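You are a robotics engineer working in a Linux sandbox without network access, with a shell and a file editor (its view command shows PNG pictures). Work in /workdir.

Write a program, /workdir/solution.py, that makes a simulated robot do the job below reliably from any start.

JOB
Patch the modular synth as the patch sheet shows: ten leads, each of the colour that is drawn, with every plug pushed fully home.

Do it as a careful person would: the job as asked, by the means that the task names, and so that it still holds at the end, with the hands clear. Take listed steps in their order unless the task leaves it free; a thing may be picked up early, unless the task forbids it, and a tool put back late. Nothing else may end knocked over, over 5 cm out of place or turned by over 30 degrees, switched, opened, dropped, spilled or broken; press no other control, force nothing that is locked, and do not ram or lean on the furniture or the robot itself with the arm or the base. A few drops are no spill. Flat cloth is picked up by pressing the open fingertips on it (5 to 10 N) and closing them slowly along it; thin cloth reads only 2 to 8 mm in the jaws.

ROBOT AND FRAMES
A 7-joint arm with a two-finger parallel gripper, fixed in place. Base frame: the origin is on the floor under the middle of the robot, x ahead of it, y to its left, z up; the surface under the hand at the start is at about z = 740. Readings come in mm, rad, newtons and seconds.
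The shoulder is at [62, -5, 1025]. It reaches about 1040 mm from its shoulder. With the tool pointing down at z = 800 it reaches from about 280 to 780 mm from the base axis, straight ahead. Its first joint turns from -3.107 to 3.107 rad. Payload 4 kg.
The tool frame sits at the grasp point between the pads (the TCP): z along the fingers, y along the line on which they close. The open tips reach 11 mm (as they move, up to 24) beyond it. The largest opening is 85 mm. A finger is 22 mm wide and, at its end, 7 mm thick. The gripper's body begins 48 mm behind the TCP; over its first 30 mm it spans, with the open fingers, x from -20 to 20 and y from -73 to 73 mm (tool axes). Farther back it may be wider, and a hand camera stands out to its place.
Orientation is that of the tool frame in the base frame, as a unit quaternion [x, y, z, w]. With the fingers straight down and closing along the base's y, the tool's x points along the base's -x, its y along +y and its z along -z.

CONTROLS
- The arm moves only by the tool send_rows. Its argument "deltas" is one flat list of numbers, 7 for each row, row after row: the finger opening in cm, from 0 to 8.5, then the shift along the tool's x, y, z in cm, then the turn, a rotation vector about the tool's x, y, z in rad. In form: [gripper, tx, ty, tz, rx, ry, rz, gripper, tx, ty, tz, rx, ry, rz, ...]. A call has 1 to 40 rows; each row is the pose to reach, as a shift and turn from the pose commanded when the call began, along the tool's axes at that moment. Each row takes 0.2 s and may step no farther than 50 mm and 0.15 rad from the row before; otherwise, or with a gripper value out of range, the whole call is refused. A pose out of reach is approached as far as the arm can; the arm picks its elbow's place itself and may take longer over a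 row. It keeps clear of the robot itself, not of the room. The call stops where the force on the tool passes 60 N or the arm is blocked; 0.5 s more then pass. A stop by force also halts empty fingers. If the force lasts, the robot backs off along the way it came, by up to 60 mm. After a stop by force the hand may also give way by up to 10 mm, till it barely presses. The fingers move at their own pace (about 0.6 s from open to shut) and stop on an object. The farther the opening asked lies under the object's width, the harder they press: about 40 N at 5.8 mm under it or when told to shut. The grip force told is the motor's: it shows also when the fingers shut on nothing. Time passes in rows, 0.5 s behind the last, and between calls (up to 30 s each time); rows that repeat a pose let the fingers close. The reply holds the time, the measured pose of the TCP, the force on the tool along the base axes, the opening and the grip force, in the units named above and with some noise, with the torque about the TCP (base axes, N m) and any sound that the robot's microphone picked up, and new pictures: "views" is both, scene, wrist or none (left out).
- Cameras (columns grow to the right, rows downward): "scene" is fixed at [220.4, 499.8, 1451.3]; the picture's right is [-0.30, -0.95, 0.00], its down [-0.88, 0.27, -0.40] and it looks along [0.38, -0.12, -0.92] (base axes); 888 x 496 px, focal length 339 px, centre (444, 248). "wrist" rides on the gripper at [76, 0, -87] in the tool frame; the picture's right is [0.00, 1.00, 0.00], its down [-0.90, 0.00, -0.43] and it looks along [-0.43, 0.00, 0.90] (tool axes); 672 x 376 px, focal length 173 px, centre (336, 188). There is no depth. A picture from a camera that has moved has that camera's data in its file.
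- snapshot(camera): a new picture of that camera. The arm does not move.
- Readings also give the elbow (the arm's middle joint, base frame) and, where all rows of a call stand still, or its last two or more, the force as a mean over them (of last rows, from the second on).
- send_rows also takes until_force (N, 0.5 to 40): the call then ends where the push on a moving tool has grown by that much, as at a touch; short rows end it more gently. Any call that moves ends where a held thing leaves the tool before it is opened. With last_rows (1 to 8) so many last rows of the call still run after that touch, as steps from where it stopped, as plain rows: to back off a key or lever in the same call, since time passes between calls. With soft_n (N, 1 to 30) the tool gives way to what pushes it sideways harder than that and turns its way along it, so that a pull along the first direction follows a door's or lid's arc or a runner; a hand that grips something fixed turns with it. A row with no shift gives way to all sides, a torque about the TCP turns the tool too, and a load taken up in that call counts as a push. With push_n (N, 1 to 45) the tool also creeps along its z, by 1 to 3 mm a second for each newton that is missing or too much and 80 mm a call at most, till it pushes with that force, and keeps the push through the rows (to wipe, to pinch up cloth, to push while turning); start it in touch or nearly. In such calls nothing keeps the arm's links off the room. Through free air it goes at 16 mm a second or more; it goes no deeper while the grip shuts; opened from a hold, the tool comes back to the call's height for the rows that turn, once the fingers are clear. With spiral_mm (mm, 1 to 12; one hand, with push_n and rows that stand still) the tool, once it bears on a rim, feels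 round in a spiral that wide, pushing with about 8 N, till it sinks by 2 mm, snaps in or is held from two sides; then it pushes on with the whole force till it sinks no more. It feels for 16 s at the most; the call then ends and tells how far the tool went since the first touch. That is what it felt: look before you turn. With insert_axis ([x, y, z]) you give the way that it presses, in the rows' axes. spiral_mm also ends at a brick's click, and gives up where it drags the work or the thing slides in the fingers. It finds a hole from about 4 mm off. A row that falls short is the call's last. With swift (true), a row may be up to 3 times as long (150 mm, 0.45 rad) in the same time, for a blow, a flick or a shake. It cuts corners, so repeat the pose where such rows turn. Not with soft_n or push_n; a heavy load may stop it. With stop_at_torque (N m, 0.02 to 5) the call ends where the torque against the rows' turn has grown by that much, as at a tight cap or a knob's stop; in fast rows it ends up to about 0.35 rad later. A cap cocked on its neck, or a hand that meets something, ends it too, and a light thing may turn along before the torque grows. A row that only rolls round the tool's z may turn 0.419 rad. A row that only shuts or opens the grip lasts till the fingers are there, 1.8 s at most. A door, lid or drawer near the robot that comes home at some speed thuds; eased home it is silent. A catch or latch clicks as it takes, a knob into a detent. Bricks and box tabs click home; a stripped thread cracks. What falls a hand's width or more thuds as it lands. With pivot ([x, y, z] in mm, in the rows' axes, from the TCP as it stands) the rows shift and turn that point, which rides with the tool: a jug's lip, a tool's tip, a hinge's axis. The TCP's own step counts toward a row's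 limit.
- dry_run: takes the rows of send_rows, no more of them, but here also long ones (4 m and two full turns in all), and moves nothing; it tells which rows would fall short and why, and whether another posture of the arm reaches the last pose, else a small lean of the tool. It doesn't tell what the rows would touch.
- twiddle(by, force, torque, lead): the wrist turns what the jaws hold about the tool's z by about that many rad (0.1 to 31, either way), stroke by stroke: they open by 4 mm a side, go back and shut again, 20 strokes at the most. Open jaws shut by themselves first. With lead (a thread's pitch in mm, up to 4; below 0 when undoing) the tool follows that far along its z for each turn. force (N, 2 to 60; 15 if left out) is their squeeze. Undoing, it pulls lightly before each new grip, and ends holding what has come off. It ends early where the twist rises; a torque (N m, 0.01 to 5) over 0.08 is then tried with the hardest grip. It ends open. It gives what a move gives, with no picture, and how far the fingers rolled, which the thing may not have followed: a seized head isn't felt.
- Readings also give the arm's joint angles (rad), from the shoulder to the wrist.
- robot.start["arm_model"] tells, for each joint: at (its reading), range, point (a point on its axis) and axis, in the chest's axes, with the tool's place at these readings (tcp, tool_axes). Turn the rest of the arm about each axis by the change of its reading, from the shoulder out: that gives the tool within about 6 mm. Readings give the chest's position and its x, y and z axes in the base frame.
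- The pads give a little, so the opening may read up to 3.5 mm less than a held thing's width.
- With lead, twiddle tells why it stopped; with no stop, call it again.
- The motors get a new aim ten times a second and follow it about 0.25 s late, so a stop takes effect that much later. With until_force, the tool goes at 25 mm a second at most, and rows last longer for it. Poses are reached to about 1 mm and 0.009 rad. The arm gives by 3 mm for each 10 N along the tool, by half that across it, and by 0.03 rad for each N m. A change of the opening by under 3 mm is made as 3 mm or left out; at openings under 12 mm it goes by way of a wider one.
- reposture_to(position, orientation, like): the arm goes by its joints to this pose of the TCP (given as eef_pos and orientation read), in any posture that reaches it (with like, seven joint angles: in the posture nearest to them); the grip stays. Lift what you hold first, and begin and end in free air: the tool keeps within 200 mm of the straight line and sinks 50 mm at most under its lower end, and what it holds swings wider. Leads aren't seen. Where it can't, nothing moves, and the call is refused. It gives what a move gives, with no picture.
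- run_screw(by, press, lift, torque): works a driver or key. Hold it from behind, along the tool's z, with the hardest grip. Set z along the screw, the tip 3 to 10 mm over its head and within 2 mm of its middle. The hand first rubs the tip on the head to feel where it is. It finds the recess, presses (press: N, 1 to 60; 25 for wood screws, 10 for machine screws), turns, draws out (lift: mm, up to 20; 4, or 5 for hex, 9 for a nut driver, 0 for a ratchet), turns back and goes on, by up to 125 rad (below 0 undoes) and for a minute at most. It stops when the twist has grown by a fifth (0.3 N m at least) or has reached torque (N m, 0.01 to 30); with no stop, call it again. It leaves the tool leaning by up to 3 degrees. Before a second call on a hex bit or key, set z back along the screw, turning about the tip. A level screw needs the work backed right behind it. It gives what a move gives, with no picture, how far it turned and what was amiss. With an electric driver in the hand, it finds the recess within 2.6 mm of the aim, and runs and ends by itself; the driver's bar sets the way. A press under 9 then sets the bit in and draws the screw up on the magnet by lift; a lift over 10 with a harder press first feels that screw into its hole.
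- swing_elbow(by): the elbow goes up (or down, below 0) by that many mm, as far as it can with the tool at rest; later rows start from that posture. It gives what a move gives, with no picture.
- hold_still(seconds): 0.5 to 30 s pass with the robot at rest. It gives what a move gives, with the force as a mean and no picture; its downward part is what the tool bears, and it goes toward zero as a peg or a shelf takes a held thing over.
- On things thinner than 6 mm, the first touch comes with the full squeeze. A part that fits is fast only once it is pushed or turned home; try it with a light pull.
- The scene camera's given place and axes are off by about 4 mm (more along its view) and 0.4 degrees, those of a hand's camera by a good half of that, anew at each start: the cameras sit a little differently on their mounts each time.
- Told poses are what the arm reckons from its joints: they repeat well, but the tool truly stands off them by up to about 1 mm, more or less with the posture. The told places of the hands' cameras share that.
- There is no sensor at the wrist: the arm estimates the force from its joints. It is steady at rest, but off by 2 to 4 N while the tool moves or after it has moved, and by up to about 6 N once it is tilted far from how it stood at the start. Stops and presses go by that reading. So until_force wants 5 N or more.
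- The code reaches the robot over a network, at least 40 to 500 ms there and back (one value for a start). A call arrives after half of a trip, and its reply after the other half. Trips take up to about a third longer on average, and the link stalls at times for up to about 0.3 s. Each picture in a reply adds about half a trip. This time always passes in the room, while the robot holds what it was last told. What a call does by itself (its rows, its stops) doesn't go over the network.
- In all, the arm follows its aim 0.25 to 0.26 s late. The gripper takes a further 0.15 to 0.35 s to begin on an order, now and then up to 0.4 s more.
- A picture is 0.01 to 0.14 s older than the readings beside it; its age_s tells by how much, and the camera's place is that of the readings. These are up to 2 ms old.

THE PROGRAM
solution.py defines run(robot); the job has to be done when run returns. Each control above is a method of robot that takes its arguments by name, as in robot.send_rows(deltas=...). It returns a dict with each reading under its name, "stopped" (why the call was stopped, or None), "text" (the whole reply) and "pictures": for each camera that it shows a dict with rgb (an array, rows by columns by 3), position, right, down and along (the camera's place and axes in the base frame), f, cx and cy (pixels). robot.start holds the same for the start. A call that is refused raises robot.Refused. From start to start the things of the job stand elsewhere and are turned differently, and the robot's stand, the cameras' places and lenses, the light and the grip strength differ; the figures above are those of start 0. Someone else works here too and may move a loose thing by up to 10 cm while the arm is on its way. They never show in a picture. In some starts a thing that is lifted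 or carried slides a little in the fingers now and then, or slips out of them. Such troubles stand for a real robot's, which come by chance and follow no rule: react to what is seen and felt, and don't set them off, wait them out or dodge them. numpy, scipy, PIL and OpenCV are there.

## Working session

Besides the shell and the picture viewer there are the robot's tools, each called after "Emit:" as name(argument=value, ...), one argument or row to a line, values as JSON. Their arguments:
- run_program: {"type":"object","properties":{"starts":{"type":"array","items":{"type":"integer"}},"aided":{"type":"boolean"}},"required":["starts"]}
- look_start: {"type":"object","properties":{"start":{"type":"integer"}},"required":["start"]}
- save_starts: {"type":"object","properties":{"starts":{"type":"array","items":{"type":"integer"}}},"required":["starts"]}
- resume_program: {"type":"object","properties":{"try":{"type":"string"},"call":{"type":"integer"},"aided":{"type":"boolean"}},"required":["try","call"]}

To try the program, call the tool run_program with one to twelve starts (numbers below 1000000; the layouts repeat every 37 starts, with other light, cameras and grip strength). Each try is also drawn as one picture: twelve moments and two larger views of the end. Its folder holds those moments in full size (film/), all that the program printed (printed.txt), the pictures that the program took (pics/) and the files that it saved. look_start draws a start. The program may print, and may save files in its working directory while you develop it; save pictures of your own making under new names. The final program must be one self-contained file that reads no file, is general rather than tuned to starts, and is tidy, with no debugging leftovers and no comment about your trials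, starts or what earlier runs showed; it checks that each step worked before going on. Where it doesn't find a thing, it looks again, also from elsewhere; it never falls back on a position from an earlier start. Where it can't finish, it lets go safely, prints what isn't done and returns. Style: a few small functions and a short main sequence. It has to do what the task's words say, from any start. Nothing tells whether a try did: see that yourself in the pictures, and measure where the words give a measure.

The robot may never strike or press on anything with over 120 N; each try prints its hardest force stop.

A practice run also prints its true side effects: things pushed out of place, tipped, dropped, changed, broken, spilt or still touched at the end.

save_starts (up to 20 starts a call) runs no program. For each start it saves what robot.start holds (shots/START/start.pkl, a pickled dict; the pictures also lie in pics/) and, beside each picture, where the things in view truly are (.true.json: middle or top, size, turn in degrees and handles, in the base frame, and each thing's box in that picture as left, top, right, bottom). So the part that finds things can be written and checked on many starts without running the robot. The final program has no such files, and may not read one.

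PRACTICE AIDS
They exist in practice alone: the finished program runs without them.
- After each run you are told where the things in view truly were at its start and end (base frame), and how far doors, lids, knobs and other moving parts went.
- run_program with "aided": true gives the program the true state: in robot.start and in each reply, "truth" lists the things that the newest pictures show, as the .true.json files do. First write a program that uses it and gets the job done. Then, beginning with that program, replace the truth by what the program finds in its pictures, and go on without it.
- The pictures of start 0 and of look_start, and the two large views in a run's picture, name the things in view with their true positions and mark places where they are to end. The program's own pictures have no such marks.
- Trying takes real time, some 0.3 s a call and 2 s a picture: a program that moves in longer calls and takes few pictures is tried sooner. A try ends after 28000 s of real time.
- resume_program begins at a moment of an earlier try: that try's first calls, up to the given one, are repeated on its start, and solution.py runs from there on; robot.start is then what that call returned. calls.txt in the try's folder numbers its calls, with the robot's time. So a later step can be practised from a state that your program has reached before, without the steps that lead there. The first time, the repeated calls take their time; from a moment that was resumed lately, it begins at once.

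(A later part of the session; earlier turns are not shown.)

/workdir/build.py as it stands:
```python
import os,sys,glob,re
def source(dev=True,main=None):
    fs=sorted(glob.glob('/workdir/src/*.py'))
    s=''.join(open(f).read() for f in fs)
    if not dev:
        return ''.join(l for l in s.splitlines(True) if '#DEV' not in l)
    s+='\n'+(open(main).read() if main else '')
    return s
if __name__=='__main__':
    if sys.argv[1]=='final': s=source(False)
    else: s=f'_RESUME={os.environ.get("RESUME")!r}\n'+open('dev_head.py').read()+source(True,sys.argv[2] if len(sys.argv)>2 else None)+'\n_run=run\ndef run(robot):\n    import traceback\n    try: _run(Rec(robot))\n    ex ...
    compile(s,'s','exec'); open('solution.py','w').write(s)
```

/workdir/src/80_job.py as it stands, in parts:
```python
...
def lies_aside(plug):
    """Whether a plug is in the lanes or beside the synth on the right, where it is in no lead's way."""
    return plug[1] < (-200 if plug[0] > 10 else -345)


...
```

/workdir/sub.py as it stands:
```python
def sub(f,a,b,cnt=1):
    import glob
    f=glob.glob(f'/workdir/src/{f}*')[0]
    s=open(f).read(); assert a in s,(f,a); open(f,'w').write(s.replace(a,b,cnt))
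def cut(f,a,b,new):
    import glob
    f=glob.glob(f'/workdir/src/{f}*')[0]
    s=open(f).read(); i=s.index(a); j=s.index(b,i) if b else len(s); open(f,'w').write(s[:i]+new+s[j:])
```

Emit:
run_program(
  starts=[21,43,40,58,81,119,157,195,233,271],
)

```text
start 21: the program ran to its end; ended at 46 s after 34 calls; force stops 0; side effects: none; picture: runs/023_start21/film.png
truly, at the start (base frame, mm): yellow patch lead middle [186.0, 354.0, 743.0]; yellow patch plug middle [244.0, 428.0, 745.0], turned 131.0 degrees; yellow patch plug middle [266.0, 403.0, 745.0], turned 131.0 degrees; blue patch lead middle [347.0, 199.0, 743.0]; blue patch plug middle [404.0, 274.0, 745.0], turned 133.0 degrees; blue patch plug middle [427.0, 249.0, 745.0], turned 133.0 degrees; yellow patch lead middle [-9.0, 526.0, 743.0]; yellow patch plug middle [76.0, 568.0, 745.0], turned 105.0 degrees; yellow patch plug middle [85.0, 535.0, 745.0], turned 105.0 degrees; red patch lead middle [227.0, 800.0, 743.0]; red patch plug middle [181.0, 719.0, 745.0], turned 161.0 degrees; red patch plug middle [213.0, 707.0, 745.0], turned 161.0 degrees; green patch lead middle [301.0, 265.0, 743.0]; green patch plug middle [361.0, 339.0, 745.0], turned 129.0 degrees; green patch plug middle [381.0, 310.0, 745.0], turned 133.0 degrees; green patch lead middle [150.0, 406.0, 743.0]
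truly, at the end (base frame, mm): yellow patch lead middle [186.0, 354.0, 743.0]; yellow patch plug middle [244.0, 428.0, 745.0], turned 131.0 degrees; yellow patch plug middle [266.0, 403.0, 745.0], turned 131.0 degrees; blue patch lead middle [347.0, 199.0, 743.0]; blue patch plug middle [404.0, 274.0, 745.0], turned 133.0 degrees; blue patch plug middle [427.0, 249.0, 745.0], turned 133.0 degrees; yellow patch lead middle [-9.0, 526.0, 743.0]; yellow patch plug middle [76.0, 568.0, 745.0], turned 105.0 degrees; yellow patch plug middle [85.0, 535.0, 745.0], turned 105.0 degrees; red patch lead middle [227.0, 800.0, 743.0]; red patch plug middle [181.0, 719.0, 745.0], turned 161.0 degrees; red patch plug middle [213.0, 707.0, 745.0], turned 161.0 degrees; green patch lead middle [301.0, 265.0, 743.0]; green patch plug middle [361.0, 339.0, 745.0], turned 129.0 degrees; green patch plug middle [381.0, 310.0, 745.0], turned 133.0 degrees; green patch lead middle [150.0, 406.0, 743.0]

start 43: the program ran to its end; ended at 60 s after 36 calls; force stops 0; side effects: none; picture: runs/023_start43/film.png
truly, at the start (base frame, mm): yellow patch lead middle [357.0, 397.0, 743.0]; yellow patch plug middle [423.0, 465.0, 745.0], turned 125.0 degrees; yellow patch plug middle [442.0, 437.0, 745.0], turned 125.0 degrees; blue patch lead middle [503.0, 219.0, 743.0]; blue patch plug middle [551.0, 300.0, 745.0], turned 139.0 degrees; blue patch plug middle [577.0, 277.0, 745.0], turned 139.0 degrees; yellow patch lead middle [186.0, 499.0, 743.0]; yellow patch plug middle [242.0, 576.0, 745.0], turned 154.0 degrees; red patch lead middle [369.0, 688.0, 743.0]; red patch plug middle [313.0, 613.0, 745.0], turned 133.0 degrees; green patch lead middle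 [463.0, 288.0, 743.0]; green patch plug middle [517.0, 364.0, 745.0], turned 134.0 degrees; green patch plug middle [541.0, 340.0, 745.0], turned 134.0 degrees; green patch lead middle [305.0, 418.0, 743.0]; green patch plug middle [358.0, 496.0, 745.0], turned 135.0 degrees; green patch plug middle [383.0, 472.0, 745.0], turned 135.0 degrees
truly, at the end (base frame, mm): yellow patch lead middle [357.0, 397.0, 743.0]; yellow patch plug middle [423.0, 465.0, 745.0], turned 125.0 degrees; yellow patch plug middle [442.0, 437.0, 745.0], turned 125.0 degrees; blue patch lead middle [503.0, 219.0, 743.0]; blue patch plug middle [551.0, 300.0, 745.0], turned 139.0 degrees; blue patch plug middle [577.0, 277.0, 745.0], turned 139.0 degrees; yellow patch lead middle [186.0, 499.0, 743.0]; red patch lead middle [369.0, 688.0, 743.0]; green patch lead middle [463.0, 288.0, 743.0]; green patch plug middle [517.0, 364.0, 745.0], turned 134.0 degrees; green patch plug middle [541.0, 340.0, 745.0], turned 134.0 degrees; green patch lead middle [305.0, 418.0, 743.0]; green patch plug middle [358.0, 496.0, 745.0], turned 135.0 degrees; green patch plug middle [383.0, 472.0, 745.0], turned 135.0 degrees; red patch lead middle [564.0, 129.0, 743.0]; red patch plug middle [612.0, 210.0, 745.0], turned 138.0 degrees

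start 40: the program ran to its end; ended at 65 s after 34 calls; force stops 0; side effects: none; picture: runs/023_start40/film.png
truly, at the start (base frame, mm): yellow patch lead middle [254.0, 293.0, 743.0]; yellow patch plug middle [317.0, 363.0, 745.0], turned 127.0 degrees; yellow patch plug middle [338.0, 336.0, 745.0], turned 127.0 degrees; blue patch lead middle [437.0, 141.0, 743.0]; blue patch plug middle [481.0, 223.0, 745.0], turned 142.0 degrees; blue patch plug middle [508.0, 202.0, 745.0], turned 142.0 degrees; yellow patch lead middle [76.0, 475.0, 743.0]; yellow patch plug middle [161.0, 516.0, 745.0], turned 105.0 degrees; yellow patch plug middle [170.0, 483.0, 745.0], turned 105.0 degrees; red patch lead middle [328.0, 687.0, 743.0]; red patch plug middle [266.0, 617.0, 745.0], turned 149.0 degrees; red patch plug middle [295.0, 599.0, 745.0], turned 149.0 degrees; green patch lead middle [364.0, 198.0, 744.0]; green patch plug middle [425.0, 265.0, 745.0], turned 125.0 degrees; green patch plug middle [450.0, 244.0, 745.0], turned 128.0 degrees; green patch lead middle [224.0, 335.0, 743.0]
truly, at the end (base frame, mm): yellow patch lead middle [254.0, 293.0, 743.0]; yellow patch plug middle [317.0, 363.0, 745.0], turned 127.0 degrees; yellow patch plug middle [338.0, 336.0, 745.0], turned 127.0 degrees; blue patch lead middle [437.0, 141.0, 743.0]; blue patch plug middle [481.0, 223.0, 745.0], turned 142.0 degrees; blue patch plug middle [508.0, 202.0, 745.0], turned 142.0 degrees; yellow patch lead middle [76.0, 475.0, 743.0]; yellow patch plug middle [161.0, 516.0, 745.0], turned 105.0 degrees; yellow patch plug middle [170.0, 483.0, 745.0], turned 105.0 degrees; green patch lead middle [364.0, 198.0, 744.0]; green patch plug middle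 [425.0, 265.0, 745.0], turned 125.0 degrees; green patch plug middle [450.0, 244.0, 745.0], turned 128.0 degrees; green patch lead middle [224.0, 335.0, 743.0]; green patch plug middle [270.0, 416.0, 745.0], turned 140.0 degrees; green patch plug middle [297.0, 394.0, 745.0], turned 140.0 degrees; red patch lead middle [482.0, 65.0, 743.0]

start 58: the program ran to its end; ended at 49 s after 34 calls; force stops 0; side effects: none; picture: runs/023_start58/film.png
truly, at the start (base frame, mm): yellow patch lead middle [186.0, 354.0, 743.0]; yellow patch plug middle [244.0, 428.0, 745.0], turned 131.0 degrees; yellow patch plug middle [266.0, 403.0, 745.0], turned 131.0 degrees; blue patch lead middle [347.0, 199.0, 743.0]; blue patch plug middle [404.0, 274.0, 745.0], turned 133.0 degrees; blue patch plug middle [427.0, 249.0, 745.0], turned 133.0 degrees; yellow patch lead middle [-9.0, 526.0, 743.0]; yellow patch plug middle [76.0, 568.0, 745.0], turned 105.0 degrees; yellow patch plug middle [85.0, 535.0, 745.0], turned 105.0 degrees; red patch lead middle [227.0, 800.0, 743.0]; red patch plug middle [181.0, 719.0, 745.0], turned 161.0 degrees; red patch plug middle [213.0, 707.0, 745.0], turned 161.0 degrees; green patch lead middle [301.0, 265.0, 743.0]; green patch plug middle [361.0, 339.0, 745.0], turned 129.0 degrees; green patch plug middle [381.0, 310.0, 745.0], turned 133.0 degrees; green patch lead middle [150.0, 406.0, 743.0]
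truly, at the end (base frame, mm): yellow patch lead middle [186.0, 354.0, 743.0]; yellow patch plug middle [244.0, 428.0, 745.0], turned 131.0 degrees; yellow patch plug middle [266.0, 403.0, 745.0], turned 131.0 degrees; blue patch lead middle [347.0, 199.0, 743.0]; blue patch plug middle [404.0, 274.0, 745.0], turned 133.0 degrees; blue patch plug middle [427.0, 249.0, 745.0], turned 133.0 degrees; yellow patch lead middle [-9.0, 526.0, 743.0]; yellow patch plug middle [76.0, 568.0, 745.0], turned 105.0 degrees; yellow patch plug middle [85.0, 535.0, 745.0], turned 105.0 degrees; red patch lead middle [227.0, 800.0, 743.0]; red patch plug middle [181.0, 719.0, 745.0], turned 161.0 degrees; red patch plug middle [213.0, 707.0, 745.0], turned 161.0 degrees; green patch lead middle [301.0, 265.0, 743.0]; green patch plug middle [361.0, 339.0, 745.0], turned 129.0 degrees; green patch plug middle [381.0, 310.0, 745.0], turned 133.0 degrees; green patch lead middle [150.0, 406.0, 743.0]

start 81: the program ran to its end; ended at 68 s after 33 calls; force stops 0; side effects: none; picture: runs/023_start81/film.png
truly, at the start (base frame, mm): yellow patch lead middle [234.0, 278.0, 744.0]; yellow patch plug middle [304.0, 342.0, 745.0], turned 125.0 degrees; yellow patch plug middle [321.0, 315.0, 745.0], turned 121.0 degrees; blue patch lead middle [397.0, 141.0, 743.0]; blue patch plug middle [460.0, 211.0, 745.0], turned 127.0 degrees; blue patch plug middle [481.0, 184.0, 745.0], turned 127.0 degrees; yellow patch lead middle [95.0, 378.0, 743.0]; yellow patch plug middle [133.0, 466.0, 745.0], turned 149.0 degrees; yellow patch plug middle [151.0, 448.0, 745.0], turned 153.0 degrees; red patch lead middle [314.0, 617.0, 743.0]; red patch plug middle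 [224.0, 590.0, 745.0], turned 117.0 degrees; red patch plug middle [240.0, 560.0, 745.0], turned 117.0 degrees; green patch lead middle [383.0, 199.0, 743.0]; green patch plug middle [436.0, 276.0, 745.0], turned 135.0 degrees; green patch plug middle [460.0, 252.0, 745.0], turned 135.0 degrees; green patch lead middle [225.0, 326.0, 743.0]
truly, at the end (base frame, mm): yellow patch lead middle [234.0, 278.0, 744.0]; yellow patch plug middle [304.0, 342.0, 745.0], turned 125.0 degrees; yellow patch plug middle [321.0, 315.0, 745.0], turned 121.0 degrees; blue patch lead middle [397.0, 141.0, 743.0]; blue patch plug middle [460.0, 211.0, 745.0], turned 127.0 degrees; blue patch plug middle [481.0, 184.0, 745.0], turned 127.0 degrees; yellow patch lead middle [95.0, 378.0, 743.0]; yellow patch plug middle [133.0, 466.0, 745.0], turned 149.0 degrees; yellow patch plug middle [151.0, 448.0, 745.0], turned 153.0 degrees; red patch plug middle [224.0, 590.0, 745.0], turned 117.0 degrees; red patch plug middle [240.0, 560.0, 745.0], turned 117.0 degrees; green patch lead middle [383.0, 199.0, 743.0]; green patch plug middle [436.0, 276.0, 745.0], turned 135.0 degrees; green patch plug middle [460.0, 252.0, 745.0], turned 135.0 degrees; green patch lead middle [225.0, 326.0, 743.0]; green patch plug middle [273.0, 406.0, 745.0], turned 138.0 degrees

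start 119: the program ran to its end; ended at 62 s after 35 calls; force stops 0; side effects: none; picture: runs/023_start119/film.png
truly, at the start (base frame, mm): yellow patch lead middle [363.0, 53.0, 743.0]; yellow patch plug middle [456.0, 72.0, 745.0], turned 91.0 degrees; yellow patch plug middle [457.0, 38.0, 745.0], turned 91.0 degrees; blue patch lead middle [292.0, -143.0, 743.0]; blue patch plug middle [384.0, -126.0, 745.0], turned 92.0 degrees; blue patch plug middle [385.0, -160.0, 745.0], turned 89.0 degrees; yellow patch lead middle [357.0, 306.0, 743.0]; yellow patch plug middle [448.0, 332.0, 745.0], turned 95.0 degrees; yellow patch plug middle [451.0, 298.0, 745.0], turned 95.0 degrees; red patch lead middle [626.0, 305.0, 743.0]; red patch plug middle [534.0, 324.0, 745.0], turned 89.0 degrees; red patch plug middle [533.0, 290.0, 745.0], turned 89.0 degrees; green patch lead middle [364.0, -99.0, 743.0]; green patch plug middle [453.0, -68.0, 745.0], turned 98.0 degrees; green patch plug middle [458.0, -102.0, 745.0], turned 99.0 degrees; green patch lead middle [354.0, 112.0, 743.0]
truly, at the end (base frame, mm): yellow patch lead middle [363.0, 53.0, 743.0]; yellow patch plug middle [456.0, 72.0, 745.0], turned 91.0 degrees; yellow patch plug middle [457.0, 38.0, 745.0], turned 91.0 degrees; blue patch lead middle [292.0, -143.0, 743.0]; blue patch plug middle [384.0, -126.0, 745.0], turned 92.0 degrees; blue patch plug middle [385.0, -160.0, 745.0], turned 89.0 degrees; yellow patch lead middle [357.0, 306.0, 743.0]; yellow patch plug middle [451.0, 298.0, 745.0], turned 95.0 degrees; red patch lead middle [626.0, 305.0, 743.0]; red patch plug middle [534.0, 324.0, 745.0], turned 89.0 degrees; red patch plug middle [533.0, 290.0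, 745.0], turned 89.0 degrees; green patch lead middle [364.0, -99.0, 743.0]; green patch plug middle [453.0, -68.0, 745.0], turned 98.0 degrees; green patch plug middle [458.0, -102.0, 745.0], turned 99.0 degrees; green patch lead middle [354.0, 112.0, 743.0]; green patch plug middle [445.0, 136.0, 745.0], turned 94.0 degrees

start 157: the program ran to its end; ended at 54 s after 35 calls; force stops 0; side effects: none; picture: runs/023_start157/film.png
truly, at the start (base frame, mm): yellow patch lead middle [274.0, 421.0, 743.0]; yellow patch plug middle [318.0, 505.0, 745.0], turned 142.0 degrees; yellow patch plug middle [345.0, 484.0, 745.0], turned 142.0 degrees; blue patch lead middle [404.0, 277.0, 743.0]; blue patch plug middle [463.0, 350.0, 745.0], turned 131.0 degrees; blue patch plug middle [486.0, 325.0, 745.0], turned 131.0 degrees; yellow patch lead middle [63.0, 606.0, 743.0]; yellow patch plug middle [148.0, 647.0, 745.0], turned 105.0 degrees; yellow patch plug middle [157.0, 614.0, 745.0], turned 105.0 degrees; red patch plug middle [305.0, 747.0, 745.0], turned 127.0 degrees; green patch lead middle [332.0, 301.0, 743.0]; green patch plug middle [382.0, 380.0, 745.0], turned 138.0 degrees; green patch plug middle [407.0, 357.0, 745.0], turned 138.0 degrees; green patch lead middle [224.0, 471.0, 743.0]; green patch plug middle [272.0, 552.0, 745.0], turned 139.0 degrees; green patch plug middle [298.0, 529.0, 745.0], turned 139.0 degrees
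truly, at the end (base frame, mm): yellow patch lead middle [274.0, 421.0, 743.0]; yellow patch plug middle [318.0, 505.0, 745.0], turned 142.0 degrees; yellow patch plug middle [345.0, 484.0, 745.0], turned 142.0 degrees; blue patch lead middle [404.0, 277.0, 743.0]; blue patch plug middle [463.0, 350.0, 745.0], turned 131.0 degrees; blue patch plug middle [486.0, 325.0, 745.0], turned 131.0 degrees; yellow patch lead middle [63.0, 606.0, 743.0]; yellow patch plug middle [148.0, 647.0, 745.0], turned 105.0 degrees; yellow patch plug middle [157.0, 614.0, 745.0], turned 105.0 degrees; green patch lead middle [332.0, 301.0, 743.0]; green patch plug middle [382.0, 380.0, 745.0], turned 138.0 degrees; green patch plug middle [407.0, 357.0, 745.0], turned 138.0 degrees; green patch lead middle [224.0, 471.0, 743.0]; green patch plug middle [272.0, 552.0, 745.0], turned 139.0 degrees; green patch plug middle [298.0, 529.0, 745.0], turned 139.0 degrees; red patch lead middle [546.0, 212.0, 743.0]

start 195: the program ran to its end; ended at 58 s after 33 calls; force stops 0; side effects: none; picture: runs/023_start195/film.png
truly, at the start (base frame, mm): yellow patch lead middle [196.0, 357.0, 743.0]; yellow patch plug middle [257.0, 429.0, 745.0], turned 129.0 degrees; yellow patch plug middle [279.0, 402.0, 745.0], turned 129.0 degrees; blue patch lead middle [305.0, 216.0, 745.0]; blue patch plug middle [386.0, 265.0, 746.0], turned 110.0 degrees; blue patch plug middle [400.0, 224.0, 745.0], turned 107.0 degrees; yellow patch lead middle [99.0, 510.0, 744.0]; yellow patch plug middle [81.0, 604.0, 745.0], turned -179.0 degrees; yellow patch plug middle [126.0, 601.0, 745.0], turned 174.0 degrees; red patch lead middle [247.0, 718.0, 743.0]; red patch plug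 middle [162.0, 680.0, 745.0], turned 124.0 degrees; red patch plug middle [181.0, 652.0, 745.0], turned 124.0 degrees; green patch lead middle [289.0, 233.0, 746.0]; green patch plug middle [334.0, 314.0, 746.0], turned 140.0 degrees; green patch plug middle [361.0, 295.0, 746.0], turned 142.0 degrees; green patch lead middle [176.0, 426.0, 743.0]
truly, at the end (base frame, mm): yellow patch lead middle [196.0, 357.0, 743.0]; yellow patch plug middle [257.0, 429.0, 745.0], turned 129.0 degrees; yellow patch plug middle [279.0, 402.0, 745.0], turned 129.0 degrees; blue patch lead middle [305.0, 216.0, 745.0]; blue patch plug middle [386.0, 265.0, 746.0], turned 110.0 degrees; blue patch plug middle [400.0, 224.0, 745.0], turned 107.0 degrees; yellow patch lead middle [99.0, 510.0, 744.0]; yellow patch plug middle [81.0, 604.0, 745.0], turned -179.0 degrees; yellow patch plug middle [126.0, 601.0, 745.0], turned 174.0 degrees; red patch lead middle [247.0, 718.0, 743.0]; red patch plug middle [162.0, 680.0, 745.0], turned 124.0 degrees; red patch plug middle [181.0, 652.0, 745.0], turned 124.0 degrees; green patch lead middle [289.0, 233.0, 746.0]; green patch plug middle [334.0, 314.0, 746.0], turned 140.0 degrees; green patch plug middle [361.0, 295.0, 746.0], turned 142.0 degrees; green patch lead middle [176.0, 426.0, 743.0]

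start 233: the program ran to its end; ended at 53 s after 36 calls; force stops 0; side effects: none; picture: runs/023_start233/film.png
truly, at the start (base frame, mm): yellow patch lead middle [355.0, 361.0, 743.0]; yellow patch plug middle [411.0, 437.0, 745.0], turned 133.0 degrees; yellow patch plug middle [434.0, 413.0, 745.0], turned 133.0 degrees; blue patch lead middle [473.0, 203.0, 743.0]; blue patch plug middle [529.0, 279.0, 745.0], turned 133.0 degrees; blue patch plug middle [552.0, 255.0, 745.0], turned 134.0 degrees; yellow patch lead middle [165.0, 537.0, 743.0]; yellow patch plug middle [232.0, 604.0, 745.0], turned 125.0 degrees; yellow patch plug middle [251.0, 576.0, 745.0], turned 125.0 degrees; red patch lead middle [436.0, 760.0, 743.0]; red patch plug middle [346.0, 735.0, 745.0], turned 116.0 degrees; red patch plug middle [361.0, 704.0, 745.0], turned 116.0 degrees; green patch lead middle [460.0, 260.0, 743.0]; green patch plug middle [510.0, 337.0, 745.0], turned 137.0 degrees; green patch plug middle [528.0, 326.0, 745.0], turned 142.0 degrees; green patch lead middle [279.0, 427.0, 743.0]
truly, at the end (base frame, mm): yellow patch lead middle [355.0, 361.0, 743.0]; yellow patch plug middle [411.0, 437.0, 745.0], turned 133.0 degrees; yellow patch plug middle [434.0, 413.0, 745.0], turned 133.0 degrees; blue patch lead middle [473.0, 203.0, 743.0]; blue patch plug middle [529.0, 279.0, 745.0], turned 133.0 degrees; blue patch plug middle [552.0, 255.0, 745.0], turned 134.0 degrees; yellow patch lead middle [165.0, 537.0, 743.0]; green patch lead middle [460.0, 260.0, 743.0]; green patch plug middle [510.0, 337.0, 745.0], turned 137.0 degrees; green patch plug middle [528.0, 326.0, 745.0], turned 142.0 degrees; green patch lead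 middle [279.0, 427.0, 743.0]; green patch plug middle [348.0, 491.0, 745.0], turned 122.0 degrees; green patch plug middle [366.0, 462.0, 745.0], turned 122.0 degrees; red patch lead middle [550.0, 128.0, 743.0]; red patch plug middle [570.0, 220.0, 745.0], turned 157.0 degrees; red patch plug middle [602.0, 207.0, 745.0], turned 157.0 degrees

start 271: the program ran to its end; ended at 50 s after 33 calls; force stops 0; side effects: none; picture: runs/023_start271/film.png
truly, at the start (base frame, mm): yellow patch lead middle [410.0, 17.0, 743.0]; yellow patch plug middle [503.0, 30.0, 745.0], turned 87.0 degrees; yellow patch plug middle [501.0, -4.0, 745.0], turned 87.0 degrees; blue patch lead middle [305.0, -236.0, 743.0]; blue patch plug middle [380.0, -180.0, 745.0], turned 116.0 degrees; blue patch plug middle [395.0, -210.0, 745.0], turned 116.0 degrees; yellow patch lead middle [386.0, 223.0, 743.0]; yellow patch plug middle [460.0, 281.0, 745.0], turned 117.0 degrees; yellow patch plug middle [476.0, 251.0, 745.0], turned 117.0 degrees; red patch plug middle [667.0, 260.0, 745.0], turned 81.0 degrees; green patch lead middle [367.0, -140.0, 743.0]; green patch plug middle [456.0, -112.0, 745.0], turned 97.0 degrees; green patch plug middle [461.0, -145.0, 745.0], turned 97.0 degrees; green patch lead middle [332.0, 32.0, 744.0]; green patch plug middle [424.0, 51.0, 745.0], turned 91.0 degrees; green patch plug middle [424.0, 17.0, 746.0], turned 90.0 degrees
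truly, at the end (base frame, mm): yellow patch lead middle [410.0, 17.0, 743.0]; yellow patch plug middle [503.0, 30.0, 745.0], turned 87.0 degrees; yellow patch plug middle [501.0, -4.0, 745.0], turned 87.0 degrees; blue patch lead middle [305.0, -236.0, 743.0]; blue patch plug middle [380.0, -180.0, 745.0], turned 116.0 degrees; blue patch plug middle [395.0, -210.0, 745.0], turned 116.0 degrees; yellow patch lead middle [386.0, 223.0, 743.0]; yellow patch plug middle [460.0, 281.0, 745.0], turned 117.0 degrees; yellow patch plug middle [476.0, 251.0, 745.0], turned 117.0 degrees; green patch lead middle [367.0, -140.0, 743.0]; green patch plug middle [456.0, -112.0, 745.0], turned 97.0 degrees; green patch plug middle [461.0, -145.0, 745.0], turned 97.0 degrees; green patch lead middle [332.0, 32.0, 744.0]; green patch plug middle [424.0, 51.0, 745.0], turned 91.0 degrees; green patch plug middle [424.0, 17.0, 746.0], turned 90.0 degrees; red patch lead middle [437.0, -305.0, 743.0]
```

```bash
cd /workdir && for d in runs/023_*; do echo $d; grep -hE "unwound|short|RESULT|swing|Trace|dry" $d/dbg.txt | cut -c1-260; done
```

```text
runs/023_start119
[3 9s 6r] unwound [-0.2   0.06 -0.13  2.01 -0.01  0.46  0.03] None [  2.8  -40.01 300.3    0.     0.     0.61]
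[35 62s 51r] RESULT True 6 [-0.55  0.6   0.56  1.41 -0.46  1.15  1.11] [-474.  -52.  285.] {'red': [(-16, 308), (-15, 274), (-75, -241), (-80, -274)], 'white': [(50, -289), (-113, -17), (-107, -50), (42, -256)]} [4, 4, 4, 4, 4]
runs/023_start157
[3 9s 9r] unwound [ 0.58  0.06 -0.19  2.01  0.    0.46  0.02] None [-171.9  -102.18  300.1     0.01    0.      0.61]
[35 54s 48r] RESULT True 6 [ 0.38  0.81  0.34  0.96 -0.34  1.3   0.68] [-650. -119.  286.] {'red': [(-59, -273), (46, 221), (-74, -242), (52, 254)], 'white': [(135, -260), (130, -293), (-72, -13), (-71, -47)]} [4, 4, 4, 4, 4]
runs/023_start195
[3 7s 5r] unwound [ 0.8   0.07  0.04  2.   -0.04  0.46  0.05] None [ -79.05 -136.9   299.8     0.      0.      0.61]
[33 58s 45r] RESULT True 6 [ 0.43  0.61  0.38  1.34 -0.33  1.13  0.78] [-560. -140.  286.] {'red': [(-10, 275), (-16, 241), (-82, -196), (-100, -226)], 'white': [(100, -318), (82, -290), (-138, -36), (-142, -70)]} [4, 4, 4, 4, 4]
runs/023_start21
[3 6s 5r] unwound [ 0.77  0.07  0.04  2.   -0.04  0.45  0.04] None [ -33.5  -159.23  299.9    -0.      0.      0.61]
[34 46s 42r] RESULT True 6 [ 0.45  0.52  0.43  1.52 -0.34  1.06  0.82] [-518. -161.  285.] {'red': [(59, 289), (-99, -305), (-104, -271)], 'white': [(-113, -45), (-95, -71), (73, -294), (66, -328)]} [3, 4, 4, 4, 4]
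runs/023_start233
[3 8s 6r] unwound [ 0.72  0.07 -0.01  2.   -0.02  0.46  0.03] None [-175.81  -59.06  299.8    -0.     -0.      0.61]
[15 25s 17r] swing 118 [ 1.64  0.87  0.77  1.33 -0.14  0.84 -1.02]
[36 53s 45r] RESULT True 6 [ 0.16  0.95  0.01  0.65 -0.08  1.43  0.61] [-651.  -51.  285.] {'red': [(62, 287), (-121, -271), (-135, -240), (52, 255)], 'white': [(32, -222), (-111, -37), (-116, -72), (40, -255)]} [4, 4, 4, 4, 4]
runs/023_start271
[3 9s 7r] unwound [-0.19  0.06 -0.2   2.01  0.01  0.46  0.  ] None [-31.2   23.25 300.5    0.     0.     0.61]
[33 50s 46r] RESULT True 6 [-0.67  0.77  0.35  1.05 -0.37  1.29  1.03] [-512.   23.  285.] {'red': [(106, 274), (99, 241), (-48, -309), (-63, -339)], 'white': [(-87, -16), (-86, -50), (-19, -259), (-25, -225)]} [4, 4, 4, 4, 4]
runs/023_start40
[3 10s 6r] unwound [ 0.72  0.07  0.01  2.   -0.02  0.46  0.04] None [-71.36 -35.32 300.1    0.    -0.     0.61]
[13 28s 16r] swing 114 [ 1.76  0.66  0.73  1.73  0.08  0.66 -1.22]
[34 64s 44r] RESULT True 6 [ 0.08  0.72  0.15  1.11 -0.21  1.22  0.83] [-546.  -38.  285.] {'red': [(23, 288), (-99, -251), (32, 256), (-100, -285)], 'white': [(130, -269), (-82, -7), (115, -239), (-81, -39)]} [4, 4, 4, 4, 4]
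runs/023_start43
[3 10s 7r] unwound [ 0.79  0.07  0.03  2.   -0.02  0.45  0.02] None [-165.05  -28.98  300.      0.     -0.      0.61]
[15 27s 18r] swing 128 [ 1.66  0.85  0.82  1.41 -0.19  0.79 -0.95]
[36 60s 47r] RESULT True 6 [ 0.11  1.03 -0.17  0.48  0.08  1.52  0.57] [-658.  -31.  285.] {'red': [(-52, 271), (-52, 237), (-118, -294), (-121, -260)], 'white': [(-73, -16), (-68, -50), (-7, -265), (-7, -299)]} [4, 4, 4, 4, 4]
runs/023_start58
[3 6s 6r] unwound [ 0.8   0.07  0.07  2.   -0.04  0.46  0.05] None [ -38.05 -156.35  300.5     0.     -0.      0.61]
[34 49s 49r] RESULT True 6 [ 0.45  0.51  0.44  1.53 -0.34  1.05  0.83] [-516. -161.  285.] {'red': [(58, 289), (-99, -305), (-104, -271)], 'white': [(74, -294), (-94, -71), (67, -327), (-113, -45)]} [3, 4, 4, 4, 4]
runs/023_start81
[3 11s 6r] unwound [ 0.5   0.06 -0.21  2.01  0.02  0.46 -0.01] None [-53.99 -75.37 300.    -0.     0.     0.61]
[33 68s 46r] RESULT True 6 [ 0.19  0.64  0.3   1.28 -0.3   1.16  0.88] [-535.  -73.  285.] {'red': [(-14, 262), (-22, 229), (-139, -256), (-144, -290)], 'white': [(60, -246), (73, -277), (-98, -55), (-91, -79)]} [4, 4, 4, 4, 4]
```

```bash
cd /workdir && python3 - <<'E'
from sub import *
sub('80','''    """Whether a plug is in the lanes or beside the synth on the right, where it is in no lead's way."""
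    return plug[1] < (-200 if plug[0] > 10 else -345)''','''    """Whether a plug's lead is in the lanes or beside the synth on the right, where it is in no other's way."""
    return plug[1] < (-190 if plug[0] > 80 * np.cos(plug[3]) else -345)''')
E
python3 build.py dev; cp -r src src_v7
```

```text
(no output)
```

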